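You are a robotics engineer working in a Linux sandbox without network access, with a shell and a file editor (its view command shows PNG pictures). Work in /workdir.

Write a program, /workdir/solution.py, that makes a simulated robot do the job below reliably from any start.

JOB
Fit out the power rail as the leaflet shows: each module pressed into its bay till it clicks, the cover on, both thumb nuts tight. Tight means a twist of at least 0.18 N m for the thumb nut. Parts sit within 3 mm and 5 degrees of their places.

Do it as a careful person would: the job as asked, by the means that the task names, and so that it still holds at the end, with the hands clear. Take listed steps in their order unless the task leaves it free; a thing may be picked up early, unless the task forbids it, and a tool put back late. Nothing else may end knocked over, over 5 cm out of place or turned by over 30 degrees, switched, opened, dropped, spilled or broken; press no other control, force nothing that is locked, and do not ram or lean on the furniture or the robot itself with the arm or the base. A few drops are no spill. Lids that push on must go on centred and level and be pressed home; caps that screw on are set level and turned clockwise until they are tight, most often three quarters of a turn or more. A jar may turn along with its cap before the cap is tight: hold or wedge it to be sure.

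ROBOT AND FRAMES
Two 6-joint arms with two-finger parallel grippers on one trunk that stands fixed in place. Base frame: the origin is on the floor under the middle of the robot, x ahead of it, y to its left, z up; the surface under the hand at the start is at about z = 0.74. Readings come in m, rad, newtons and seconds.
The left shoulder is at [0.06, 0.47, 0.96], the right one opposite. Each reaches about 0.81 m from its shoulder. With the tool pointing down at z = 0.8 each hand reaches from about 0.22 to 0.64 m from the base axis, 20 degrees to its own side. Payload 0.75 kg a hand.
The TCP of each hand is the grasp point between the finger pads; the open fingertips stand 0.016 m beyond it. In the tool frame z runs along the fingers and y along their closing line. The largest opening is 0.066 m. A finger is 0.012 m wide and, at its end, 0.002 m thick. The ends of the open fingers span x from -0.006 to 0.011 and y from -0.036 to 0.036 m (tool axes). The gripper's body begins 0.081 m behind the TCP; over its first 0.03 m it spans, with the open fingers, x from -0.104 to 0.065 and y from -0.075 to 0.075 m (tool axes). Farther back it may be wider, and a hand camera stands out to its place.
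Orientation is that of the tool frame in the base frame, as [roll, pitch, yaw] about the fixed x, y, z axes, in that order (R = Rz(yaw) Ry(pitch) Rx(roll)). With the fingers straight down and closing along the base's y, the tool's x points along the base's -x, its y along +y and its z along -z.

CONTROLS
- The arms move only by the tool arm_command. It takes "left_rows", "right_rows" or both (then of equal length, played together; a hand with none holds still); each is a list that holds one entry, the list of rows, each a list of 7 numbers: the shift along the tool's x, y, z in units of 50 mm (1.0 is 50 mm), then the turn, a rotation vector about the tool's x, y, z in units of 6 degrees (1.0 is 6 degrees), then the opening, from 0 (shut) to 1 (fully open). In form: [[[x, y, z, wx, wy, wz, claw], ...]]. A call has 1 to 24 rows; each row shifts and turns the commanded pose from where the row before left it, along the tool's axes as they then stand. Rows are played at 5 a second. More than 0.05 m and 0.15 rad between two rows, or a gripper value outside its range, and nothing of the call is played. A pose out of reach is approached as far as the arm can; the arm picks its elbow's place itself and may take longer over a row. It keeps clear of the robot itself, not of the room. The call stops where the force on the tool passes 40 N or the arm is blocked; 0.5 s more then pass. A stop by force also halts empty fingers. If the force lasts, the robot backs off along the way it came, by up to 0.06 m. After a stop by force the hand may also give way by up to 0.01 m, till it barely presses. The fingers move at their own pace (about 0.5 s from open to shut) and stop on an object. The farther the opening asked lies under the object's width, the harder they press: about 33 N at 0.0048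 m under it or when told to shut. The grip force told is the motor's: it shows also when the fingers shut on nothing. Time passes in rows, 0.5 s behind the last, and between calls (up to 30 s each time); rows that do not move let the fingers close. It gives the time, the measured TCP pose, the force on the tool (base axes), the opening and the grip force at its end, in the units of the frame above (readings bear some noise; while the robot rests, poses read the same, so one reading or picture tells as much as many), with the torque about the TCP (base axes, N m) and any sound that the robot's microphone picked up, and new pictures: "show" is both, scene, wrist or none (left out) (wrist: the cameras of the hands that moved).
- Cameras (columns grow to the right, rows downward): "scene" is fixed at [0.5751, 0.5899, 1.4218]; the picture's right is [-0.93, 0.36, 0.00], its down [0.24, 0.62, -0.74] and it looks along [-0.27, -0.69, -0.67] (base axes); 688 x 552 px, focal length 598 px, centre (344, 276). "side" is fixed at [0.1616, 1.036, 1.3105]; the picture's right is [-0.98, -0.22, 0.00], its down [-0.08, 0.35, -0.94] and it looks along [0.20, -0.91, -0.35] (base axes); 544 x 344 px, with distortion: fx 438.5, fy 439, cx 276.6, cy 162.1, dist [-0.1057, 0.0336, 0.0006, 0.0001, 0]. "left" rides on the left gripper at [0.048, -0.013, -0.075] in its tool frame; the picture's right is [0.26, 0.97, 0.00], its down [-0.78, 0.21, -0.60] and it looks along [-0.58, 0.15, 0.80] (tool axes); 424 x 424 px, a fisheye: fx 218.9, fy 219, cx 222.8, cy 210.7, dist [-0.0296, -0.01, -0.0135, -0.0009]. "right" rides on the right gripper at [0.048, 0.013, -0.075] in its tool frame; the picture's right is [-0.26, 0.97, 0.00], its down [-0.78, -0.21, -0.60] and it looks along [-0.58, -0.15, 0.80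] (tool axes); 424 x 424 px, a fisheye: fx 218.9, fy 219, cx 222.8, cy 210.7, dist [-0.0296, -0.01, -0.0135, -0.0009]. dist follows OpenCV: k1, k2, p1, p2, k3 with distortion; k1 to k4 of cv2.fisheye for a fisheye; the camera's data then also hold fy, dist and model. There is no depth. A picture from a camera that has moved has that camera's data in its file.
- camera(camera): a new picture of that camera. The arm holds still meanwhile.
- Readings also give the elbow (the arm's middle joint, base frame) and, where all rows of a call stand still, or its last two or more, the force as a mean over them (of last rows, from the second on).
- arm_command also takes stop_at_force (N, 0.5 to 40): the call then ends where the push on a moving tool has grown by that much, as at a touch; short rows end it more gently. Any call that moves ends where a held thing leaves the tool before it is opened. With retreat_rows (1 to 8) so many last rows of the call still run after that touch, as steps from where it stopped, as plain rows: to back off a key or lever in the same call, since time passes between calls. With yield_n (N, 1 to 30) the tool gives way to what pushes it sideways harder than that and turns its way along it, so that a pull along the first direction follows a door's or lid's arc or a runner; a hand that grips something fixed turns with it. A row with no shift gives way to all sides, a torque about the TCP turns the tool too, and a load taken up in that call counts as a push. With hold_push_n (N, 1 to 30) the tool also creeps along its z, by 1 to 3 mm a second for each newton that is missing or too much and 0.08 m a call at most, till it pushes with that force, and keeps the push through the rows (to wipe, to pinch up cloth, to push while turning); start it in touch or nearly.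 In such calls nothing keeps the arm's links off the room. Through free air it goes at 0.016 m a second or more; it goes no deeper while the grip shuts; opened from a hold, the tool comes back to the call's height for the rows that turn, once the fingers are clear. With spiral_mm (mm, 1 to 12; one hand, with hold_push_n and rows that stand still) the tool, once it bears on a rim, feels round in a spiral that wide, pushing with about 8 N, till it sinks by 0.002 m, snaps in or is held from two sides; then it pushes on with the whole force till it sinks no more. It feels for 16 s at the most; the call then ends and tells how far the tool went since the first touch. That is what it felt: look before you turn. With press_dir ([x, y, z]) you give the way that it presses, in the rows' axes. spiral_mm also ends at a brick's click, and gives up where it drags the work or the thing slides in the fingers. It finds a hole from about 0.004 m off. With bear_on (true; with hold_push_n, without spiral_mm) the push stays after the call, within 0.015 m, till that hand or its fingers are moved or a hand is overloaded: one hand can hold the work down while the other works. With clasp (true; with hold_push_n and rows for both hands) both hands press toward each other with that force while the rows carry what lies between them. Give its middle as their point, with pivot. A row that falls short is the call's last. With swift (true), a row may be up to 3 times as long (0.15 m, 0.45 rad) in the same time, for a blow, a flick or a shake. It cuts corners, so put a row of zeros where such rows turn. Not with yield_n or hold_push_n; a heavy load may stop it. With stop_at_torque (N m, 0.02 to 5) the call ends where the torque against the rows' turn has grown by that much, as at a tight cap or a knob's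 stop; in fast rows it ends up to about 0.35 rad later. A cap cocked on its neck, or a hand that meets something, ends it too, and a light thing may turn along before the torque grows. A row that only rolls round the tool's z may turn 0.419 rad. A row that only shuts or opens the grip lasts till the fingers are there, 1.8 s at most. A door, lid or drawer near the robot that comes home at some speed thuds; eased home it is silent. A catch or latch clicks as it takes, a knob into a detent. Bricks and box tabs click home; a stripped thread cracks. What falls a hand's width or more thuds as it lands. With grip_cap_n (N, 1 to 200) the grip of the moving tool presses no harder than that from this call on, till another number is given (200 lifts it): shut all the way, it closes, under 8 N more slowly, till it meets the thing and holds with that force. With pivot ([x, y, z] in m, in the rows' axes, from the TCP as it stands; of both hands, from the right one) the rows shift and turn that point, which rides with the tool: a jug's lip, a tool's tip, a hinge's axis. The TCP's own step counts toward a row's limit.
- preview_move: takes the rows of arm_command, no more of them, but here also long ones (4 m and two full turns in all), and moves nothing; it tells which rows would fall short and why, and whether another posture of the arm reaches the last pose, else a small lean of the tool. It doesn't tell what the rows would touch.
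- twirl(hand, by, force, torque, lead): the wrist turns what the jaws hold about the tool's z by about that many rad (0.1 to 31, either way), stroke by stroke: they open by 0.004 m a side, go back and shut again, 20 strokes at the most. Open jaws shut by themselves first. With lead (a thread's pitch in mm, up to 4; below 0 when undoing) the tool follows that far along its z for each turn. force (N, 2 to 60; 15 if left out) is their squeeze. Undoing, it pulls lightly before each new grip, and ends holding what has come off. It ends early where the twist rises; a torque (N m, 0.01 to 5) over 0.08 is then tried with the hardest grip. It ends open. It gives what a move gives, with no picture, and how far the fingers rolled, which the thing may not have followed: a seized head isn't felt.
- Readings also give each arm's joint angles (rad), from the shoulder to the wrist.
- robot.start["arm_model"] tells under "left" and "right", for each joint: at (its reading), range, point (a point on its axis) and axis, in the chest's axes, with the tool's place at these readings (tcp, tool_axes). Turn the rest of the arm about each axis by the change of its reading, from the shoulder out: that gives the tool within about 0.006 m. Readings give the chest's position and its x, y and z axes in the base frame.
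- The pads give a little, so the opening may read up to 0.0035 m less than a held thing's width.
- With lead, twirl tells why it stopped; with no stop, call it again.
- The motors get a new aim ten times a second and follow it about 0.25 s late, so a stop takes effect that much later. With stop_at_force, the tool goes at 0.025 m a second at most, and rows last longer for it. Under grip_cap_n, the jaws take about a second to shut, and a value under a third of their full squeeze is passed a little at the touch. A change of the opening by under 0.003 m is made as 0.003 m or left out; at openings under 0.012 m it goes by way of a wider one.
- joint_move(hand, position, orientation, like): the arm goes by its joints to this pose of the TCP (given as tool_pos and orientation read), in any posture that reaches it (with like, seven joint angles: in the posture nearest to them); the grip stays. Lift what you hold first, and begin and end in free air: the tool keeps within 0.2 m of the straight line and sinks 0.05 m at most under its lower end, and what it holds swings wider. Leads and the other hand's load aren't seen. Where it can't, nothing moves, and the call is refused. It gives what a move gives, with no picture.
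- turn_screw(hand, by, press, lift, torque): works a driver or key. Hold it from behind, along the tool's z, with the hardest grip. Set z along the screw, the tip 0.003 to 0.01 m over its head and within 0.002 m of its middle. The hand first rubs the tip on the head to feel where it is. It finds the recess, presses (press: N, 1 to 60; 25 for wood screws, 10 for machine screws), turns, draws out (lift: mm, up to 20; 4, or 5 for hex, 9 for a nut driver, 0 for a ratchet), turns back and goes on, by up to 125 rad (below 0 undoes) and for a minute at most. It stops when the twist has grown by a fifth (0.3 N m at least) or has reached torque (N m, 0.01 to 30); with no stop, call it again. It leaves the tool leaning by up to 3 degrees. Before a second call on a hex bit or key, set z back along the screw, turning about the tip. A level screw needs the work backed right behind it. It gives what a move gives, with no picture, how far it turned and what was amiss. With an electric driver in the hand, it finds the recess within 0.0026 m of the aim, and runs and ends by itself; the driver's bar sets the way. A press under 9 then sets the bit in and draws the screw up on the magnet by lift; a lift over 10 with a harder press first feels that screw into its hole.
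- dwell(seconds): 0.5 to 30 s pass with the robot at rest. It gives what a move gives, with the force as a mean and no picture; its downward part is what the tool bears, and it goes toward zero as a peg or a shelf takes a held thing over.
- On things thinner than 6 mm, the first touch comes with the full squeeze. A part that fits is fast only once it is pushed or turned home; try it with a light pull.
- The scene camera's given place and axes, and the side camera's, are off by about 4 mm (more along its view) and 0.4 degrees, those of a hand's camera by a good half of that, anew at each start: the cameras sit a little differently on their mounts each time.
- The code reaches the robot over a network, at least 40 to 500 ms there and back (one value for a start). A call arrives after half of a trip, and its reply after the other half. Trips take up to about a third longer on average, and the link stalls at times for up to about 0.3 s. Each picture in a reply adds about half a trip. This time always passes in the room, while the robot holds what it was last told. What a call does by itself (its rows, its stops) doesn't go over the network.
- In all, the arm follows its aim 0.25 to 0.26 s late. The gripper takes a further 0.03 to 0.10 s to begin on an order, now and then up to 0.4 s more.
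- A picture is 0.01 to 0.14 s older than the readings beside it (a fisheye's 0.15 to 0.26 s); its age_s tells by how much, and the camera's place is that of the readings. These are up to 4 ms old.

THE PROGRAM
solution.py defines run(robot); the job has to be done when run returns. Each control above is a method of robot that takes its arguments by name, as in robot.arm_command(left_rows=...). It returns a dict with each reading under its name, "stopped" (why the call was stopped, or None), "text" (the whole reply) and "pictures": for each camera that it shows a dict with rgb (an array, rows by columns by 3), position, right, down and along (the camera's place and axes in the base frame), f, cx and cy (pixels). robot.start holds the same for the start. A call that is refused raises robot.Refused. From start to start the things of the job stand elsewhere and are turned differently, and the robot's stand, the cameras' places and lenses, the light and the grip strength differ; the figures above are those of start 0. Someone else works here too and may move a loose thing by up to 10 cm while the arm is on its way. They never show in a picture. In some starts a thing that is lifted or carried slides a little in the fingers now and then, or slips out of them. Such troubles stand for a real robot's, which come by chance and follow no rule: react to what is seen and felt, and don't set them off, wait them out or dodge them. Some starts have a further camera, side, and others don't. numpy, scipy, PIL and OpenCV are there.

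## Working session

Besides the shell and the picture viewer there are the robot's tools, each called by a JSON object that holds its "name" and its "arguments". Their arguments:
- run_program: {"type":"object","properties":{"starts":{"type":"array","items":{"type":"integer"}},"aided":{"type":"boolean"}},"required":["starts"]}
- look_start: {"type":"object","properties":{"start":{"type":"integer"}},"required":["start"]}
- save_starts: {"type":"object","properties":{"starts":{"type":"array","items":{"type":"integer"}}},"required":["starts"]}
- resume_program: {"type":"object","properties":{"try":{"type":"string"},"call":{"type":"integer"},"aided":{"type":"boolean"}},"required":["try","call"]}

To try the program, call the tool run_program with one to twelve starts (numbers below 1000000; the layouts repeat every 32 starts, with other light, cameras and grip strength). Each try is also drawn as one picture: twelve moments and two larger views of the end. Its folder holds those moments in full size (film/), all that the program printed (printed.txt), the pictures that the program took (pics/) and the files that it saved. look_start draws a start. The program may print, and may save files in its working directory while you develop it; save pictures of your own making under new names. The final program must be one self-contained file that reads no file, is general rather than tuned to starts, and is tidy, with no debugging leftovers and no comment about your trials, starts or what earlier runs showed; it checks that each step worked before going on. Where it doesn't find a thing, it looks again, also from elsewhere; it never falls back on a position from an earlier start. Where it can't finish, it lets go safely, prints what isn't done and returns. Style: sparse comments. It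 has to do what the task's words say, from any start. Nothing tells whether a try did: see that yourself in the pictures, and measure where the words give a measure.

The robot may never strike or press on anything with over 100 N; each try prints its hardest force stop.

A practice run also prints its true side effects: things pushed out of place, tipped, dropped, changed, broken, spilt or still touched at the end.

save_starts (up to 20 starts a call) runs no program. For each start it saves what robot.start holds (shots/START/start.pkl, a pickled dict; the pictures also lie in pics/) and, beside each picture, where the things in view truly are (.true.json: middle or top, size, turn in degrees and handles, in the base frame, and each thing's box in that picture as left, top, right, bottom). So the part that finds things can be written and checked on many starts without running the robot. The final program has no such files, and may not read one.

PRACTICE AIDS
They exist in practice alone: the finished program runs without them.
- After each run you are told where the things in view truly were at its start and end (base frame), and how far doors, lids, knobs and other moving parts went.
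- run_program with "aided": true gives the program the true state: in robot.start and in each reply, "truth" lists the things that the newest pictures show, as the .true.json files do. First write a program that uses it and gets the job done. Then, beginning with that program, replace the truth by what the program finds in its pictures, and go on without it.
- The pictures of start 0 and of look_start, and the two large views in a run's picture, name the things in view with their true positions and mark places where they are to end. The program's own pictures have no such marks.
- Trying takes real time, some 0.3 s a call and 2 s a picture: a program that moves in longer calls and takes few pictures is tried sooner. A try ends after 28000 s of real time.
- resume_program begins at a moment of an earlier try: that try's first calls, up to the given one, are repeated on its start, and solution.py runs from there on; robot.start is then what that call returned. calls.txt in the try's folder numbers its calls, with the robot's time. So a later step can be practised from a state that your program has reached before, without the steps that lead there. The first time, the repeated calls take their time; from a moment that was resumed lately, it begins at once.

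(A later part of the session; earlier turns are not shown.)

```bash
cd /workdir && cat src/75_plan.py src/78_rail.py src/80_handle.py
```

```text
# ---------------------------------------------------------------- choosing grasps

def bother(arm, terrain, tools, gap, daring=False):
    """What it costs to have the hand at each pose; infinite where it cannot be there. A daring hand may brush things."""
    cost = np.full(tools.shape[:-2], np.inf)
    upright = (tools[..., 2, 2] < -0.25) & (np.abs(tools[..., 2, 1]) < 0.45 + 0.2 * daring)
    fine = upright & (norm(arm.chain.wrist(tools)) < arm.STRETCH)
    cost[fine] = arm.strain(tools[fine]) + 3 * tools[fine][:, 2, 1] ** 2
    least = ((-2, -3, np.inf), (0, 0, 2.0)) if daring else ((0, 0, np.inf),)
    for aside, above, penalty in (*least, (4, 1, 0.8), (10, 1, 0.2)):
        fine = np.isfinite(cost)
        cost[fine] += np.where(terrain.clears(tools[fine], gap, aside * MM, above * MM), 0, penalty)
    return cost


class Plan:
    """The cheapest way for a part to its goal. It may be put down and taken anew, also by the other hand."""

    REGRASP = 3.0

    def __init__(self, bench, part, goal):
        self.bench, self.part, self.goals = bench, part, part.alike(goal)
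        self.terrain = bench.terrain(part)
        self.grasps, self.price = part.grasps()
        self.rests, self.groups, self.risk = self.resting_poses()
        arrive = np.array([self.arrival(arm, self.grasps).min(0) for arm in bench.arms])
        self.holding, self.lying = arrive, np.full(len(self.risk), np.inf)
        if len(self.rests):
            costs = np.array([self.access(arm, self.rests, self.grasps) for arm in bench.arms])
            costs = np.minimum.reduceat(costs, np.unique(self.groups, return_index=True)[1], 1)
            for _ in range(4):
                self.lying = (costs + (self.holding + self.price)[:, None]).min((0, 2)) + self.risk + self.REGRASP
                self.holding = np.minimum(arrive, (costs + self.lying[:, None]).min(1))
            self.holding = np.minimum(self.holding, np.where(self.grasps[:, 2, 2] < -0.3, self.lying.min() + 5, np.inf))

    def resting_poses(self):
        """Poses on free, flat spots, in groups that look alike, and how risky each group is."""
        part, board, terrain = self.part, self.bench.board, self.terrain
        spots = apply(board, [[x * MM, y * MM, 0] for x in range(-260, 261, 40) for y in (-141, -65, -35, 1, 35, 65)])
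        spots[:, 2] = terrain.top(spots, -0.55 * part.width)
        ways = [(axes, 0.0) for axes in board[:3, :3] @ spin(Z, part.rest_turns)]
        if not part.upright:
            ways += [(yaw @ face, 1.0) for yaw in board[:3, :3] @ spin(Z, np.arange(0, 360, 30) * DEG) for face in part.sides]
        rests, groups, risks = [], [], []
        for axes, way_risk in ways:
            outline = part.shape.edges[:, 0] @ axes.T
            poses = part.poses(spots * [1, 1, 0], axes)
            poses[:, 2, 3] = spots[:, 2] - outline[:, 2].min()
            tight, near = (terrain.top(place(poses)[:, None] + outline, margin).max(1) > spots[:, 2] + MM
                           for margin in (4 * MM, 14 * MM))
            risk = way_risk + 0.5 * near + 0.3 * (spots[:, 2] < BOARD_TOP - 5 * MM)
            for k in np.flatnonzero(~tight & (np.abs(spots[:, 2] - BOARD_TOP + 5 * MM) < 10 * MM)):
                variants = part.alike(poses[k])[::18 if way_risk else 1]
                rests += list(variants)
                groups += [len(risks)] * len(variants)
                risks.append(risk[k])
        return np.array(rests), np.array(groups), np.array(risks)

    def access(self, arm, poses, tools):
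        return bother(arm, self.terrain, poses[:, None] @ tools, self.part.opening)

    def arrival(self, arm, tools):
        """The hand has to stay above the part's underside: flatter grips are poor at guiding it."""
        flat = apply(tools, np.vstack(BODY))[..., 2].min(-1) < 5 * MM
        return np.where(flat, np.inf, bother(arm, self.terrain, self.goals[:, None] @ tools, self.part.width + 2 * MM))

    def first_grasp(self, daring=False):
        """The cost from where the part lies, the arm that is to take it there and its tool's pose."""
        part, arms = self.part, self.bench.arms
        poses = part.alike(part.T)
        tools = shifted(poses[:, None] @ self.grasps, Z * daring * 0.12 * part.width)
        sunk = np.clip(-self.terrain.headroom(apply(part.T, part.shape.edges[:, 0]), -6 * MM), 0, 5 * MM)
        costs = np.array([bother(arm, self.terrain, shifted(tools, Z * sunk), part.opening, daring) for arm in arms])
        costs += (self.holding + self.price)[:, None] + self.bench.distrust(tools)
        hand, variant, grasp = np.unravel_index(costs.argmin(), costs.shape)
        part.T = poses[variant]
        note("plan", part.name, arms[hand].side, costs.min(), "lean", 180 - tilt(self.grasps[grasp]) / DEG, "closing", self.grasps[grasp][:3, 1], "rests", len(self.rests), "DARING" * daring)  # DEV
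        return costs.min(), arms[hand], tools[variant, grasp]

    def best_rest(self, arm):
        """The cost by way of the best spot to put the held part down, its pose there and the tool's.

        A part that is held too flat for any spot is set down tilted, and rights itself."""
        grip = arm.grip
        for extra in range(4):
            access = self.access(arm, self.rests, inv(grip)[None])[:, 0]
            costs = access + np.minimum(self.lying, 100 + self.risk)[self.groups] + extra
            if np.isfinite(costs).any():
                return costs.min(), self.rests[costs.argmin()], self.rests[costs.argmin()] @ inv(grip)
            grip = turned(grip, 0.25 * np.cross(Z, grip[:3, 2]), apply(grip, self.part.middle))
        return np.inf, None, None

    def arrives(self, arm):
        """Whether the held part should go straight to its goal."""
        cost = self.arrival(arm, inv(arm.grip)[None]).min()
        note("next", cost, self.best_rest(arm)[0])  # DEV
        return cost < self.best_rest(arm)[0]


# ---------------------------------------------------------------- the rail

class RailKeeper(Bench):
    """Keeps track of the rail, and moves it where it has to."""

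    def find_rail(self, picture, arm=None):
        """The rail's pose as this picture shows it."""
        others = self.things(self.rail)
        if arm and arm.load:
            others.append(Thing("", arm.load.shape, picture.tool @ arm.grip))
        fit = refit(picture, self.rail.shape, self.rail.T, leeway(2.5, (0.3, 0.3, 0.8)), others)
        note("rail", fit.score, fit.weakest, fit.count, offset(fit.T, self.rail.T) * U)  # DEV
        keep(picture, self.rail, fit, others, "rail")  # DEV
        if fit.score < 0.45 or fit.weakest < 0.32:
            raise Trouble("the rail is not where it was")
        self.move_rail(fit.T)
        return fit.T

    def look_at_rail(self):
        """Finds the rail from a distance, also where it has been moved."""
        target = place(self.rail.T) + Z * RIM * MM
        nearest = self.nearest_arm(target)
        for arm in (nearest, self.other(nearest)):
            picture = self.view(arm, target, 0.22, 0, 30 * DEG, self.things())
            if picture is None:
                continue
            others = self.things(self.rail)
            fit = refit(picture, self.rail.shape, self.rail.T, leeway(4, (0.5, 0.5, 1.5)), others)
            if fit.weakest < 0.6:
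                guesses = nudged(self.rail.T, random.normal(size=(30000, 6)) * leeway((45, 45, 2), (0.3, 0.3, 10)))
                fit = surest([fit, search([picture], self.rail.shape, guesses, leeway(3, 1), others, (6, 4, 3, 2))])
            note("rail from afar", fit.score, fit.weakest, fit.count, offset(fit.T, self.rail.T) * U)  # DEV
            keep(picture, self.rail, fit, others, "rail")  # DEV
            if fit.score > 0.45 and fit.weakest > 0.32:
                self.move_rail(fit.T)
                return
        raise Trouble("the rail is not in sight")

    def awkwardness(self, rails):
        """The strain at the worst bay, for each pose of the rail."""
        grasps, price = Module("white").grasps()
        usual = (grasps[:, 2, 2] < -0.45) & (grasps[:, 2, 0] < 0.01)
        tools = rails[:, None, None] @ pose((np.outer(BAYS, X) + Z * RIM) * MM)[:, None] @ grasps[usual]
        return np.min([arm.strain(tools) + price[usual] for arm in self.arms], (0, 3)).max(1)

    def walk_rail(self, stud, goal):
        """Takes the rail by a stud and swings that end over to its goal."""
        here, there = (apply(T, np.array([stud, 0, STUD_TOP - 6]) * MM) for T in (self.rail.T, goal))
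        move, gap = (there - here) * [1, 1, 0], 30 * MM
        if norm(move) < 7 * MM:
            return
        headings, leans = (v.ravel() * DEG for v in np.meshgrid(np.arange(-90, 91, 10), np.arange(0, 61, 5)))
        axes = tool_axes(headings, leans)
        tools, terrain = pose(here - axes @ NIP, axes), self.terrain()
        costs = np.array([bother(arm, terrain, tools, gap) + bother(arm, self.terrain(self.rail), shifted(tools, move), gap)
                          + 0.3 * leans ** 2 for arm in self.arms])
        if not np.isfinite(costs.min()):
            return
        hand, best = np.unravel_index(costs.argmin(), costs.shape)
        arm, on_rail = self.arms[hand], inv(self.rail.T) @ tools[best]
        note("walk", arm.side, costs.min(), headings[best] / DEG, leans[best] / DEG, move * 1e3)  # DEV
        self.take_turn(arm)
        arm.open(gap)
        self.travel(arm, shifted(tools[best], Z * 25 * MM))
        tool = self.find_rail(arm.shoot()) @ on_rail
        arm.go(tool, 6 * MM)
        arm.settle(tool, MM, 2)
        arm.open(0)
        note("   gap", arm.gap * 1e3, offset(arm.T, tool) * U, arm.force)  # DEV
        if arm.gap > 2 * MM:
            began, aim = place(arm.T), shifted(tool, move + Z * 3 * MM)
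            for _ in range(3):
                arm.go(aim, 4 * MM, free=False)
                note("   moved", offset(arm.T, tool) * U, arm.force)  # DEV
                short = (began + move - place(arm.T)) * [1, 1, 0]
                if norm(short) < 3 * MM:
                    break
                aim = shifted(aim, short * min(0.9, 12 * MM / norm(short)))
            move = (place(arm.T) - began) * [1, 1, 0]
            swing = np.cross(self.rail.T[:3, 0], move) / (2.15 * stud * MM)
            self.move_rail(shifted(turned(self.rail.T, swing, here), move))
        arm.follow(arm.T, free=False, rest=0)
        arm.open(gap)
        arm.go(shifted(arm.T, Z * 30 * MM))
        self.look_at_rail()

    def shift_rail(self, demerit):
        """Moves the rail a few centimetres on its board, where that lessens its demerit. Tells whether it moved."""
        along, back, yaw = (v.ravel() for v in np.meshgrid(range(-20, 21, 10), range(-40, 1, 8), range(-10, 11, 2)))
        shifts, before = np.stack([along, back, 0 * yaw], 1) * MM, self.rail.T
        rails = self.board @ pose(shifts - BOARD_AT, spin(Z, yaw * DEG))
        footprint = np.array(list(itertools.product(np.linspace(-142, 142, 30), (-29, 0, 29), [3]))) * MM
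        terrain = self.terrain(self.rail, *(part for part in self.parts if part.seat is not None))
        free = (terrain.headroom(apply(rails, footprint), 12 * MM) > 0) & (norm(shifts) < 39 * MM)
        costs = np.where(free, demerit(rails) + 2 * norm(shifts) + 0.02 * np.abs(yaw), np.inf)
        note("rail goal", costs.min(), shifts[costs.argmin()] * 1e3, yaw[costs.argmin()])  # DEV
        if costs.min() < demerit(before[None])[0]:
            for stud in 2 * sorted(STUDS, key=lambda stud: stud * yaw[costs.argmin()]):
                self.walk_rail(stud, rails[costs.argmin()])
        return apart(self.rail.T, before)[0] > 6 * MM

    def bring_rail_near(self):
        if self.awkwardness(self.rail.T[None])[0] > 0.8:
            self.shift_rail(self.awkwardness)

    def draw_rail_from(self, part):
        """Tells whether the open rail stood close beside the part and has been moved away."""
        def distance(rails):
            return norm(np.maximum(np.abs(apply(inv(rails), part.centre))[..., :2] - np.array([142, 29]) * MM, 0))

        def demerit(rails):
            return self.awkwardness(rails) + 100 * np.maximum(0.5 * part.width + 55 * MM - distance(rails), 0)

        return self.rail.shape is not CLOSED and 0 < distance(self.rail.T) < part.width + 25 * MM and self.shift_rail(demerit)


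# ---------------------------------------------------------------- handling parts

class Handler(RailKeeper):
    """Takes parts, carries them and puts them down."""

    def find(self, part):
        if part.T is None or not self.look_closely(part):
            self.seek(part)

    def look_closely(self, part):
        """Finds the part's pose, and the side of its rib, from near by. Tells whether it is about where it was."""
        arm = self.nearest_arm(part.centre)
        toward = part.centre - arm.chain.shoulder
        if isinstance(part, Module):
            toward = part.T[:3, 1] * np.sign(part.T[:3, 1] @ toward)
        picture = self.view(arm, part.centre, 0.135 + 0.4 * part.width, math.atan2(toward[1], toward[0]), 30 * DEG, [part])
        return picture is None or self.sight(part, picture, isinstance(part, SmallPart))

    def sight(self, part, picture, afresh=False):
        """Takes the part's pose from a picture. Tells whether it is there."""
        others = self.things(part)
        fit = refit(picture, part.shape, part.T, part.doubt, others)
        if isinstance(part, SmallPart) and (afresh or fit.score < 0.55):
            fit = surest([fit, part.locate([picture], part.centre, others)])
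        contrast = part.contrast([picture], fit.T)
        note("sight", part.name, fit.score, fit.weakest, fit.count, "contrast", contrast, show(fit.T, part), "moved", (apply(fit.T, part.middle) - part.centre) * 1e3)  # DEV
        keep(picture, part, fit, others, "sight")  # DEV
        if not part.plausible(fit, contrast):
            return False
        part.update(part.at_rest(fit.T))
        part.weigh_sides(picture, others)
        note("   tally", getattr(part, "tally", 0), show(part.T, part))  # DEV
        return True

    def seek(self, part):
        """Looks for a part round the place where it was, then all over the board."""
        note("SEEK", part.name)  # DEV
        views, pictures, refuted = self.round_views(), [], []
        if part.T is not None:
            target = place(part.T) * [1, 1, 0] + Z * (BOARD_TOP + 0.04)
            arm = self.nearest_arm(target)
            views.sort(key=lambda view: view[0] is not arm)
            views = [(arm, target, 0.24, arm.outward * heading * DEG, 15 * DEG) for heading in (-20, -90, 40)] + views
        part.T = part.seat = None
        for view in views:
            picture = self.view(*view, [self.rail])
            if picture is None:
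                continue
            pictures.append(picture)
            if self.discover(part, pictures, np.array([0, RIM, BLOCK + COVER_TOP]) * MM, refuted):
                centre = part.centre
                if self.look_closely(part):
                    return
                refuted.append(centre)
                part.T = None
        raise Trouble(f"the {part.name} is not in sight")

    def pick(self, arm, part, tool):
        """Tells whether the part was taken; if not, it lies otherwise than was thought."""
        self.take_turn(arm)
        arm.open(part.opening)
        planned = part.T
        closing = tool[:3, 1]
        back = unit(Z - closing * closing[2])
        self.travel(arm, shifted(tool, back * (0.45 * part.width + 22 * MM)))
        if not self.sight(part, arm.shoot()):
            self.seek(part)
            return False
        distance, angle = apart(part.T, planned)
        tool = part.T @ inv(planned) @ tool
        if distance > 8 * MM or angle > 10 * DEG or norm(arm.chain.wrist(tool)) > arm.STRETCH:
            return False
        arm.go(shifted(tool, back * (0.45 * part.width + 10 * MM)))
        if arm.go(tool, 8 * MM) and apart(arm.T, tool)[0] < 8 * MM:
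            arm.settle(tool, MM, 2)
        note("at grasp", offset(arm.T, tool) * U, arm.force)  # DEV
        if apart(arm.T, tool)[0] < 4 * MM:
            arm.open(0)
        note("gap", arm.gap * 1e3, offset(arm.T, tool) * U, arm.force)  # DEV
        if abs(arm.gap - part.width + 1.3 * MM) > 2.2 * MM:
            self.misses.append(tool)
            arm.open(part.opening)
            arm.go(shifted(tool, back * 40 * MM))
            return False
        arm.load, arm.grip = part, part.squared(inv(arm.T) @ part.T)
        arm.go(shifted(arm.T, Z * 30 * MM))
        self.check_grip(arm, arm.shoot())
        return True

    def check_grip(self, arm, picture):
        """Finds how the part sits in the fingers."""
        part, view, grip = arm.load, picture.taken_from(arm.mount), arm.load.squared(arm.grip)
        others = [Thing("", thing.shape, inv(picture.tool) @ thing.T) for thing in self.things()]
        fit, slid = (refit(view, part.shape, grip, doubt, others) for doubt in (part.play, part.slide))
        note("grip", fit.score, slid.score, fit.count, offset(fit.T, arm.grip) * U, offset(slid.T, fit.T) * U, "gap", arm.gap * 1e3)  # DEV
        fit = slid if slid.score > fit.score + 0.06 else fit
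        if fit.score < 0.55:
            wrenched = refit(view, part.shape, grip, leeway((5, 1.5, 5), (2, 15, 2)), others)
            note("   wrenched", wrenched.score, offset(wrenched.T, fit.T) * U)  # DEV
            fit = wrenched if wrenched.score > fit.score + 0.15 else fit
        keep(picture, part, Fit(picture.tool @ fit.T, fit.score), self.things(), "grip")  # DEV
        if fit.score < 0.4:
            raise Trouble(f"the {part.name} is not in the hand")
        part.T = picture.tool @ fit.T
        part.weigh_sides(picture, ())
        arm.grip = inv(picture.tool) @ part.T

    def lift(self, arm, height):
        """Tells whether the hand came up; if not, what it holds is fast."""
        below = arm.T
        arm.go(shifted(below, Z * height), height / 5, free=False)
        note("   lift", offset(arm.T, below) * U, arm.force)  # DEV
        return arm.T[2, 3] > below[2, 3] + 0.3 * height

    def let_go(self, arm, gap):
        part = arm.load
        part.T, arm.load = arm.T @ arm.grip, None
        arm.follow(arm.T, free=False, rest=0)
        arm.open(gap)
        arm.go(shifted(arm.T, Z * 35 * MM))

    def put_down(self, arm, T, tool):
        part = arm.load
        if T is None:
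            raise Trouble(f"there is no spot for the {part.name}")
        self.travel(arm, shifted(tool, Z * 10 * MM))
        arm.go(shifted(tool, -Z * 1.5 * MM), 4 * MM, free=False)
        note("put down", show(T, part), offset(arm.T, tool) * U, arm.force)  # DEV
        self.let_go(arm, part.opening)
        part.T = T

    def fingertips_on(self, point, gap, headings, terrain):
        """The arm, its pose and its fingertip's corner that suit best to press on a point."""
        headings, leans = (v.ravel() for v in np.meshgrid(headings, np.arange(-45, 70, 5) * DEG))
        axes = self.rail.T[:3, :3] @ tool_axes(headings, leans)
        corners = TIP + np.outer(np.sign(leans), X * 5.25 * MM)
        tools = pose(point - (axes @ corners[..., None])[..., 0], axes)
        costs = np.array([bother(arm, terrain, shifted(tools, Z * 4 * MM), gap, True) + leans ** 2 + 0.2 * (leans < 0)
                          + 10 * np.maximum(arm.angles(tools)[:, 1] - 1.0, 0) + 0.3 * (norm(place(arm.T) - point) > 0.15)
                          for arm in self.arms])
        if not np.isfinite(costs.min()):
            raise Trouble("no hand can press there")
        hand, best = np.unravel_index(costs.argmin(), costs.shape)
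        note("fingertips", self.arms[hand].side, costs.min(), headings[best] / DEG, leans[best] / DEG)  # DEV
        return self.arms[hand], tools[best], corners[best]

    def drag(self, part):
        """Draws a part that no hand can take a little way into the open, with the fingertips on its top."""
        column, terrain = part.centre + np.outer(np.arange(40) * MM, Z), self.terrain(part)
        top = column[part.shape.hides(apply(inv(part.T), column), apply(inv(part.T), part.centre + Z), 0).sum()]
        arm, tool, corner = self.fingertips_on(top, 0.0, np.arange(0, 180, 10) * DEG, terrain)
        ways, outline = spin(Z, np.arange(12) * math.pi / 6)[..., 0] * 35 * MM, apply(part.T, part.shape.edges[:, 0])
        underside = max(outline[:, 2].min(), terrain.top(part.centre, 0))
        crowded = (terrain.top(outline + ways[:, None], 12 * MM) > underside + 6 * MM).mean(1)
        costs = 5 * crowded + np.minimum(bother(arm, terrain, shifted(tool, ways + Z * 4 * MM), 0.0, True), 5)
        way = ways[np.argmin(costs + norm(top + ways - arm.chain.shoulder) / 0.07 + self.whim(len(ways)))]
        note("DRAG", part.name, top * 1e3, way * 1e3, crowded)  # DEV
        self.take_turn(arm)
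        arm.open(0)
        self.travel(arm, shifted(tool, Z * 10 * MM))
        pressed = shifted(tool, -Z * 2 * MM)
        arm.bear([*arm.line(arm.T, pressed, 3 * MM), *arm.line(pressed, shifted(pressed, way), 3 * MM)], -3 * Z, corner)
        note("   dragged", offset(arm.T, tool) * U, arm.force)  # DEV
        part.T = shifted(part.T, (place(arm.T) - place(tool)) * [1, 1, 0])
        arm.go(shifted(arm.T, Z * 30 * MM), 6 * MM, free=False)
        arm.open(part.opening)
        self.misses = []
        self.find(part)

    def take(self, part, goal):
        """Takes the part as the best plan for its goal on the rail has it. Returns the arm and the plan."""
        for _ in range(4):
            plan = Plan(self, part, self.rail.T @ goal)
            if not np.isfinite(plan.holding).any():
                raise Trouble(f"no hand can bring the {part.name} to its place")
            cost, arm, tool = plan.first_grasp()
            if np.isinf(cost) and self.draw_rail_from(part):
                continue
            if np.isinf(cost):
                cost, arm, tool = plan.first_grasp(daring=True)
            if np.isinf(cost) or len(self.misses) > 2:
                self.drag(part)
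            elif self.pick(arm, part, tool):
                return arm, plan
            self.setbacks += 1
        raise Trouble(f"the {part.name} cannot be taken")

    def fetch(self, part, goal):
        """Takes the part till it is held in a way that suits its goal. Returns the arm."""
        for _ in range(6):
            arm, plan = self.take(part, goal)
            if plan.arrives(arm):
                return arm
            self.put_down(arm, *plan.best_rest(arm)[1:])
        raise Trouble(f"the {part.name} cannot be taken in the right way")

    def put_aside(self, arm):
        """Puts the held part on a free spot, the cover back on its bars."""
        part, held = arm.load, arm.T @ arm.grip
        if part is self.cover:
            rests = self.board @ pose(COVER_AT - BOARD_AT, QUARTERS[::2])
            rest = rests[apart(rests, held)[1].argmin()]
            self.put_down(arm, rest, rest @ inv(arm.grip))
        else:
            part.T = held
            self.put_down(arm, *Plan(self, part, self.rail.T @ pose(Z * STUD_TOP * MM)).best_rest(arm)[1:])
```

```bash
cd /workdir && cat src/85_job.py src/87_cover.py src/88_nuts.py
```

```text
# ---------------------------------------------------------------- the job

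class Fitter(Handler):
    def measure(self, arm):
        """The rail's pose and the held part's place in the hand, from one picture."""
        picture = arm.shoot()
        self.check_grip(arm, picture)
        return self.find_rail(picture, arm)

    def aim(self, arm, goal):
        """The pose of a goal on the rail, measured anew, if the hand can still bring its part there."""
        goal = self.measure(arm) @ goal
        distance, angle = apart(goal, arm.T @ arm.grip)
        if distance > 25 * MM or angle > 20 * DEG or norm(arm.chain.wrist(goal @ inv(arm.grip))) > arm.STRETCH:
            raise Trouble(f"the {arm.load.name} is not held as it was")
        return goal

    def part_for(self, name, home):
        """The nearest part of that name that is not fitted elsewhere."""
        free = [part for part in self.parts if part.name == name and (part.seat is None or apart(part.seat, home)[0] < 0.04)]
        return min(free, key=lambda part: np.inf if part.T is None else apart(part.T, self.rail.T @ home)[0])

    def sits(self, part, home):
        """Finds the part and tells whether it already sits over its home."""
        self.find(part)
        found = inv(self.rail.T) @ part.T
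        miss = place(found) - place(home)
        guided = norm(miss[:2]) < 0.25 * part.width and miss[2] < part.travel * (1 if tilt(found) < 10 * DEG else 0.6)
        part.seat = shifted(home, Z * max(miss[2], 0)) if guided else None
        return guided

    # ------------------------------------------------------------ the modules

    def slot_in(self, arm, mouth, way):
        """Dips a corner of the module into the bay and slides it into the bay's corner, where the rest follows."""
        lead, centre = np.array([arm.outward, 1.0, 0.0]) * way, place(arm.grip)
        # About the closing line the module gives way in the fingers, which adds to the slant.
        axis = np.cross(Z, lead) * (4.0 - np.abs(arm.grip[1, :3]))

        def tool(forward, height, slant, twist=0.0):
            slanted = turned(np.eye(4), (axis * slant + Z * twist) * DEG, lead * 22.5 * MM)
            return mouth @ shifted(slanted, (lead * forward + Z * height) * MM) @ inv(arm.grip)

        def found():
            return place(inv(mouth) @ arm.T @ arm.grip) / MM

        def bear(force, *marks):
            arm.bear(arm.through(marks, 1.2 * MM), -force * Z, centre)
            note("   step", offset(inv(mouth) @ arm.T @ arm.grip, np.eye(4)) * U, arm.force)  # DEV

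        arm.go(tool(-2.2, 3, 1), 5 * MM)
        arm.settle(tool(-2.2, 3, 1), MM, 2)
        note("   start", offset(arm.T, tool(-2.2, 3, 1)) * U)  # DEV
        bear(1.5, tool(-2.2, -3, 1))
        forward = np.full(3, 1.2)
        for twist in (0, 0, 1.5, -1.5, 0):
            bear(2.5, tool(forward, found()[2] - 4, 1, twist))
            if found()[2] < -2.5:
                bear(3, tool(0.5, found()[2] - 6, 0.7), tool(0, -9, 0))
                break
            forward = np.clip(forward + 0.8 * (0.6 - found() * lead), 1.0, 4.5)
        if -7 < found()[2] < -2.5:
            bear(6, tool(0, -9, 0))
        note("   end", offset(inv(mouth) @ arm.T @ arm.grip, np.eye(4)) * U, arm.force)  # DEV
        if found()[2] > -6:
            return False
        self.check_grip(arm, arm.shoot())
        corners = apply(inv(mouth) @ arm.T @ arm.grip, arm.load.shape.solids()[0][::2])
        note("   corners", corners[:, 2] * 1e3)  # DEV
        return corners[:, 2].max() < -3 * MM

    def insert(self, part, bay):
        """Leaves the module standing in its bay."""
        mouth = pose(np.array([bay, 0, RIM]) * MM)
        arm = self.fetch(part, mouth)
        self.travel(arm, self.rail.T @ shifted(mouth, Z * 10 * MM) @ inv(arm.grip))
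        for way in (-1, -1, 1, -1) if part.tally > 0.2 else (-1, -1):
            goal = self.aim(arm, mouth)
            if self.slot_in(arm, goal, way):
                self.let_go(arm, part.width + 4 * MM)
                part.seat = shifted(mouth, -Z * 10 * MM)
                part.T = self.rail.T @ part.seat
                return
            arm.go(shifted(arm.T, Z * (goal[2, 3] + 8 * MM - (arm.T @ arm.grip)[2, 3])), 3 * MM, free=False)
            arm.go(shifted(goal, Z * 8 * MM) @ inv(arm.grip), 3 * MM)
        part.tally = min(part.tally, 1.0) - 0.7
        raise Trouble(f"the {part.name} does not go into its bay")

    def height_in_bay(self, arm, part):
        """How far the module stands above its bay's floor."""
        picture = arm.shoot()
        rail = self.find_rail(picture)
        home = pose(place(part.seat) * [1, 0, 0] + Z * FLOOR * MM)
        fit = refit(picture, part.shape, rail @ shifted(home, Z * 6 * MM), leeway((0.8, 0.8, 8), (1.2, 1.2, 0.6)), self.things(part))
        miss = offset(inv(rail) @ fit.T, home)
        note("in bay", fit.score, fit.count, miss * U)  # DEV
        keep(picture, part, fit, self.things(part), "bay")  # DEV
        if fit.score < 0.4:
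            raise Trouble(f"the {part.name} is not in its bay")
        part.seat = shifted(home, Z * max(miss[2], 0))
        part.T = self.rail.T @ part.seat
        return miss[2]

    def press_home(self, part):
        """Tells whether the module is seen to be home or is heard to click."""
        gap = 28 * MM if part.colour == "red" else 0.0
        headings = np.arange(70, 111, 10) if part.colour == "red" else np.arange(0, 180, 10)
        top = Z * MODULE_TOP * MM
        arm, tool, corner = self.fingertips_on(apply(part.T, top), gap, headings * DEG, self.terrain())
        on_top = inv(part.T) @ tool
        self.take_turn(arm)
        self.travel(arm, shifted(tool, Z * 12 * MM))
        height = self.height_in_bay(arm, part)
        if height < 0.5 * LATCH * MM:
            return True
        arm.open(gap)
        above, latch = (shifted(part.T @ on_top, Z * z) for z in (4 * MM, min(LATCH * MM - height, 0)))
        arm.go(above, 5 * MM)
        arm.settle(above, MM, 2)
        arm.bear(arm.line(above, latch, 2 * MM), -3 * Z, corner)
        outward = unit((place(latch) - arm.chain.shoulder) * [1, 1, 0])
        force = 8.0
        for sway in (0, 0, 0, 0, 0, 0, 5, -5, 0):
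            force += min(7, 34 - arm.force[2])
            finished = arm.bear(shifted(latch, Z * (arm.T[2, 3] - latch[2, 3])), sway * outward - force * Z, corner, rest=2)
            note("push", force, sway, offset(arm.T, latch) * U, arm.force, arm.force @ outward)  # DEV
            clicked = "snap" in arm.heard
            if clicked or not finished or arm.T[2, 3] < latch[2, 3] - 7.5 * MM:
                break
        arm.go(shifted(arm.T, Z * 18 * MM), 6 * MM, free=False)
        arm.open(28 * MM)
        return clicked

    def fit_module(self, colour, bay):
        home = pose(np.array([bay, 0, FLOOR]) * MM)
        part = self.part_for(colour + " module", home)
        self.bring_rail_near()
        if not self.sits(part, home):
            self.insert(part, bay)
        if not any(self.press_home(part) for _ in range(3)):
            raise Trouble(f"the {part.name} does not click home")
        self.rail.shape = self.rail.shape.joined((part.shape, place(home) + Z * MM))
        self.parts.remove(part)

    # ------------------------------------------------------------ the cover

    def take_cover(self):
        cover = self.cover
        tools, price = cover.grasps()
        for _ in range(4):
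            terrain, choices = self.terrain(), []
            for arm, end, turn in itertools.product(self.arms, (np.eye(4), HALF_TURN), (np.eye(4), HALF_TURN)):
                goal = self.rail.T @ shifted(turn, Z * STUD_TOP * MM)
                cost = (bother(arm, terrain, shifted(cover.T @ end @ tools, Z * 3 * MM), cover.opening) + price
                        + bother(arm, terrain, goal @ tools, cover.width + 4 * MM) + 3 * apart(cover.T @ end, goal)[1]
                        + self.distrust(cover.T @ end @ tools))
                choices.append((cost.min(), arm, cover.T @ end, tools[cost.argmin()], turn))
            cost, arm, cover.T, tool, turn = min(choices, key=lambda choice: choice[0])
            note("cover plan", arm.side, cost, 180 - tilt(tool) / DEG)  # DEV
            if np.isinf(cost) or len(self.misses) > 2:
                cover.T = min((cover.T, cover.T @ HALF_TURN), key=lambda T: apply(T, cover.middle)[0] + 0.1 * self.whim())
                self.drag(cover)
            elif self.pick(arm, cover, cover.T @ tool):
                return arm, turn
            self.setbacks += 1
        raise Trouble("the cover cannot be taken")

    def thread_cover(self, arm, turn):
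        """Lowers the held end over its stud, then swings the far end to and fro till it sinks over the other."""
        holes = np.outer(STUDS, X * MM)
        rail, near = self.measure(arm) @ turn, apply(arm.grip, holes[0])

        def tool(height, far, yaw=0.0, aside=0.0):
            slope = (height - far) / (STUDS[1] - STUDS[0])
            cover = shifted(turned(np.eye(4), Y * slope + Z * yaw * DEG, holes[0]), (Z * height + aside) * MM)
            return rail @ cover @ inv(arm.grip)

        def heights():
            return apply(inv(rail) @ arm.T @ arm.grip, holes)[:, 2] / MM

        def bear(marks, force):
            arm.bear(arm.through(marks, 1.5 * MM), -force * Z, near)
            note("   cover", (apply(inv(rail) @ arm.T @ arm.grip, holes) - holes) * 1e3, arm.force)  # DEV

        aside = np.zeros(3)
        for wanted in (0 * X, 0 * X, *(1.3 * QUARTERS[..., 1])):
            aside = aside + wanted
            arm.go(tool(STUD_TOP + 3, STUD_TOP + 10, 0, aside), 4 * MM)
            arm.settle(tool(STUD_TOP + 3, STUD_TOP + 10, 0, aside), MM, 1)
            note("   start", (apply(inv(rail) @ arm.T @ arm.grip, holes) - holes) * 1e3, arm.force)  # DEV
            bear([tool(STUD_TOP - 4, STUD_TOP + 5, 0, aside)], 0.5)
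            if heights()[0] < STUD_TOP - 2.5:
                break
            aside = aside - (apply(inv(rail) @ arm.T @ arm.grip, holes[0]) - holes[0]) / MM * [1, 1, 0]
        else:
            return False
        low = STUD_TOP - 6
        for sweep in (0.8, 1.6):
            bear([tool(low, STUD_TOP + 2 - k, sweep * math.sin(k * math.pi / 4) * min(1, 2.5 - k / 4)) for k in range(9)], 1.0)
            self.check_grip(arm, arm.shoot())
            note("   heights", heights())  # DEV
            if heights()[1] < STUD_TOP - 3:
                return True
        return False

    def put_cover_on(self):
        arm, turn = self.take_cover()
        for _ in range(4):
            self.travel(arm, self.rail.T @ shifted(turn, Z * (STUD_TOP + 35) * MM) @ inv(arm.grip))
            if self.thread_cover(arm, turn):
                self.let_go(arm, self.cover.width + 5 * MM)
                self.cover.seat = pose(Z * BLOCK * MM)
                self.move_rail(self.rail.T)
                return
            arm.go(shifted(arm.T, Z * 20 * MM), 4 * MM, free=False)
        raise Trouble("the cover does not go over the studs")

    def cover_ends(self):
        """How far the cover's holes are from their places on the rail."""
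        picture = self.view(self.nearest_arm(self.cover.centre), place(self.cover.T), 0.18, 0, 40 * DEG, self.things())
        if picture is None:
            raise Trouble("the cover cannot be seen")
        home, holes = self.find_rail(picture) @ pose(Z * BLOCK * MM), np.outer(STUDS, X * MM)
        others = self.things(self.cover)
        fit = refit(picture, COVER, shifted(home, Z * 3 * MM), leeway((2, 2, 5), (2, 1, 0.6)), others)
        keep(picture, self.cover, fit, others, "seat")  # DEV
        ends = apply(inv(home) @ fit.T, holes) - holes
        note("cover seat", fit.score, fit.count, ends * 1e3)  # DEV
        if not self.cover.plausible(fit, 0):
            raise Trouble("the cover is not on the rail")
        self.cover.T = fit.T
        return ends

    def fit_cover(self):
        cover = self.cover
        if not self.sits(cover, pose(Z * BLOCK * MM)):
            self.put_cover_on()
        for _ in range(3):
            heights = self.cover_ends()[:, 2]
            if heights.max() < 3.5 * MM:
                self.rail.shape, cover.T, cover.seat = CLOSED, None, None
                return
            point = apply(cover.T, np.array([0.86 * STUDS[heights.argmax()], 0, COVER_TOP]) * MM)
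            arm, tool, corner = self.fingertips_on(point, 0.0, np.arange(70, 111, 10) * DEG, self.terrain())
            self.take_turn(arm)
            arm.open(0)
            self.travel(arm, shifted(tool, Z * 10 * MM))
            arm.bear(arm.line(arm.T, shifted(tool, -Z * 5 * MM), 3 * MM), -5 * Z, corner)
            arm.go(shifted(tool, Z * 25 * MM), 6 * MM, free=False)
            arm.open(cover.opening)
        raise Trouble("the cover does not go right down")

    # ------------------------------------------------------------ the nuts

    SPREAD = 42 * MM

    def make_room(self, nut):
        """Moves a nut that could not well be taken once the rail is full."""
        found = apply(inv(self.rail.T), nut.centre)
        if abs(found[0]) > 0.2 or abs(found[1]) > 0.1:
            return
        self.find(nut)
        goal = pose(np.array([STUDS[int(found[0] > 0)], 0, STUD_TOP]) * MM)

        def plan(shape):
            present, self.rail.shape = self.rail.shape, shape
            made, self.rail.shape = Plan(self, nut, self.rail.T @ goal), present
            return made

        if not plan(CLOSED).first_grasp()[0] < plan(RAIL).first_grasp()[0] + 0.9:
            arm, _ = self.take(nut, goal)
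            self.put_down(arm, *plan(CLOSED).best_rest(arm)[1:])

    def arc(self, arm, terrain, axis, tool):
        """The best clockwise run of the tool round an upright axis: its worth, first heading and span."""
        step = 5 * DEG
        tools = axis @ pose(axes=spin(Z, -step * np.arange(108))) @ tool
        costs = bother(arm, terrain, tools, self.SPREAD)
        costs[1:][np.abs(np.diff(arm.angles(tools), axis=0)).max(1) > 0.35] = np.inf
        runs = [(first, costs[first:first + count]) for first in range(72) for count in range(1, 35)]
        return max((math.log(len(run)) - 0.5 * run.mean() - 0.3 * run.max(), -step * first, step * (len(run) - 1))
                   for first, run in runs)

    def stroke(self, arm, centre, span):
        """Turns the hand clockwise round the centre."""
        path = turned(arm.T, np.outer(np.linspace(0, -span, math.ceil(span / 0.14) + 1), Z), centre)
        arm.bear(path, -1.5 * Z, apply(inv(arm.T), centre))

    def steps_round(self, arm, centre, span):
        return turned(arm.T, np.outer(-np.arange(7 * DEG, span, 7 * DEG), Z), centre)

    def idle_twist(self, arm, centre, span):
        """What the twist reads in a stroke through the air."""
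        twists = []
        for T in self.steps_round(arm, centre, min(span, 45 * DEG)):
            arm.follow(T)
            twists.append(arm.twist)
        note("   idle", np.array(twists))  # DEV
        return np.median(twists)

    def felt_stroke(self, arm, centre, span, idle):
        """A stroke in short steps that ends a little after the twist has risen. Tells the greatest twist."""
        point, twists = apply(inv(arm.T), centre), []
        for T in self.steps_round(arm, centre, span):
            finished = arm.bear(T, -1.5 * Z, point)
            twists.append(arm.twist - idle)
            if not finished or max(twists[:-4], default=0) > 0.15:
                break
        note("   twists", np.array(twists), arm.gap * 1e3)  # DEV
        return max(twists)

    def feel_onto_stud(self, arm, top, way):
        """Rests the held nut on the stud beside its hole, then slides it to and fro. Tells whether it sank."""
        across = unit((top @ inv(arm.grip))[:3, 1] * [1, 1, 0]) * way

        def tool(height, along, aside=0.0):
            return shifted(top, (Z * height + across * along + np.cross(Z, across) * aside) * MM) @ inv(arm.grip)

        def height():
            return (arm.T[2, 3] - tool(0, 0)[2, 3]) / MM

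        def bear(*marks):
            arm.bear(arm.through(marks, 0.8 * MM), -2.5 * Z, place(arm.grip))
            note("   feel", offset(arm.T, tool(0, 0)) * U, arm.force)  # DEV

        arm.go(tool(3, -3.5), 4 * MM)
        arm.settle(tool(3, -3.5), MM, 2)
        note("   start", offset(arm.T, tool(0, 0)) * U, arm.force, across)  # DEV
        bear(tool(-1.5, -3.5))
        bear(tool(height() - 1, -3.5))
        rest, along = height(), -2.5
        for aside in (0, 1.2, -1.2, 2.4, -2.4):
            bear(tool(height() - 1, along, aside), tool(height() - 1, -along, aside))
            along = -along
            if height() < rest - 1.2:
                bear(tool(height() - 1, 0, aside))
                return height() < rest - 1.9
        return False

    def start_nut(self, nut, home):
        """Sets the nut on its stud and gives it a first turn."""
        top = shifted(home, Z * (STUD_TOP * MM - home[2, 3]))
        arm = self.fetch(nut, top)
        _, heading, span = self.arc(arm, self.terrain(), self.rail.T @ top, inv(arm.grip))
        note("first arc", heading / DEG, span / DEG, "lean", 180 - tilt(arm.grip) / DEG)  # DEV
        top = top @ pose(axes=spin(Z, heading))
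        self.travel(arm, self.rail.T @ shifted(top, Z * 12 * MM) @ inv(arm.grip))
        for way in SIDES * 2:
            sank = self.feel_onto_stud(arm, self.aim(arm, top), way)
            rail = self.measure(arm)
            miss = place(inv(rail) @ arm.T @ arm.grip) - place(top)
            note("   on stud", sank, miss * 1e3, tilt(arm.T @ arm.grip) / DEG)  # DEV
            if miss[2] < (-2 if sank else -4) * MM and norm(miss[:2]) < (5 if sank else 3) * MM:
                break
            if not self.lift(arm, 14 * MM):
                break
        else:
            raise Trouble("the thumb nut does not go onto its stud")
        upright = rail @ shifted(top, Z * miss[2])
        arm.bear(upright @ inv(arm.grip), -1.5 * Z, place(arm.grip))
        arm.load, nut.T, nut.seat = None, upright, shifted(top, -Z * 3.5 * MM)
        self.stroke(arm, nut.centre, span)
        arm.open(self.SPREAD)
        arm.go(shifted(arm.T, Z * 25 * MM))

    def height_on_stud(self, arm, nut, home):
        """How far the nut stands above the cover."""
        picture = arm.shoot()
        rail = self.find_rail(picture)
        others = self.things(nut)
        fit = refit(picture, NUT, rail @ nut.seat, leeway((1, 1, 1.5), 2), others)
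        miss = place(inv(rail) @ fit.T) - place(home)
        note("nut", fit.score, fit.count, miss * 1e3, tilt(inv(rail) @ fit.T) / DEG)  # DEV
        keep(picture, nut, fit, others, "nut")  # DEV
        if fit.score < 0.4 or norm(miss[:2]) > 3 * MM:
            raise Trouble("the thumb nut is not on its stud")
        nut.seat = shifted(home, Z * max(miss[2], 0))
        nut.T = pose(place(fit.T), self.rail.T[:3, :3])
        return miss[2]

    def screw_down(self, nut, home):
        """Runs the nut down stroke by stroke, and on till the fingers have slipped on it under a firm twist."""
        terrain, tools = self.terrain(nut), shifted(nut.grasps()[0], Z * MM)
        tools = tools[(tools[:, 0, 2] > -0.01) & (tools[:, 2, 2] < -0.7)]
        choices = [(self.arc(arm, terrain, self.rail.T @ home, tool), arm, tool) for arm in self.arms for tool in tools]
        (_, heading, span), arm, tool = max(choices, key=lambda choice: choice[0])
        note("arc", arm.side, heading / DEG, span / DEG, "lean", 180 - tilt(tool) / DEG)  # DEV
        if span < 20 * DEG:
            raise Trouble("no hand can turn the thumb nut")

        def around(turn, lift):
            return pose(place(nut.T) + Z * lift * MM, self.rail.T[:3, :3] @ spin(Z, heading - turn)) @ tool

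        def swing_back():
            turn = apart(arm.T, around(0, 0))[1]
            arm.follow(around(np.linspace(turn, 0, math.ceil(turn / 0.14) + 1), 6))

        self.take_turn(arm)
        arm.open(self.SPREAD)
        self.travel(arm, around(0, 20))
        idle, firm = self.idle_twist(arm, nut.centre, span), 0
        for _ in range(math.ceil(8 * 2 * math.pi / span) + 4):
            swing_back()
            height = self.height_on_stud(arm, nut, home)
            arm.go(around(0, 0), 4 * MM)
            arm.settle(around(0, 0), 2.2 * MM, 2)
            note("   at", offset(arm.T, around(0, 0)) * U)  # DEV
            arm.open(0)
            gripped = abs(arm.gap - nut.width + 1.5 * MM) < 2.5 * MM
            if gripped and height > 0.6 * MM:
                self.stroke(arm, nut.centre, span)
            elif gripped:
                twist = self.felt_stroke(arm, nut.centre, span, idle)
                firm += int(twist > TIGHT + 0.03) + int(twist > TIGHT + 0.1)
            note("   stroke", arm.twist, firm, offset(arm.T, around(apart(arm.T, around(0, 0))[1], 0))[:3] * 1e3, arm.gap * 1e3)  # DEV
            gripped = gripped and arm.gap > 20 * MM
            arm.open(self.SPREAD)
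            if not gripped:
                raise Trouble("the fingers do not hold the thumb nut")
            if firm >= 3:
                arm.go(shifted(arm.T, Z * 25 * MM))
                return
        raise Trouble("the thumb nut does not come tight")

    def fit_nut(self, stud):
        home = pose(np.array([stud, 0, BLOCK + COVER_TOP]) * MM)
        nut = self.part_for("thumb nut", home)
        if not self.sits(nut, home):
            self.start_nut(nut, home)
        self.screw_down(nut, home)
```

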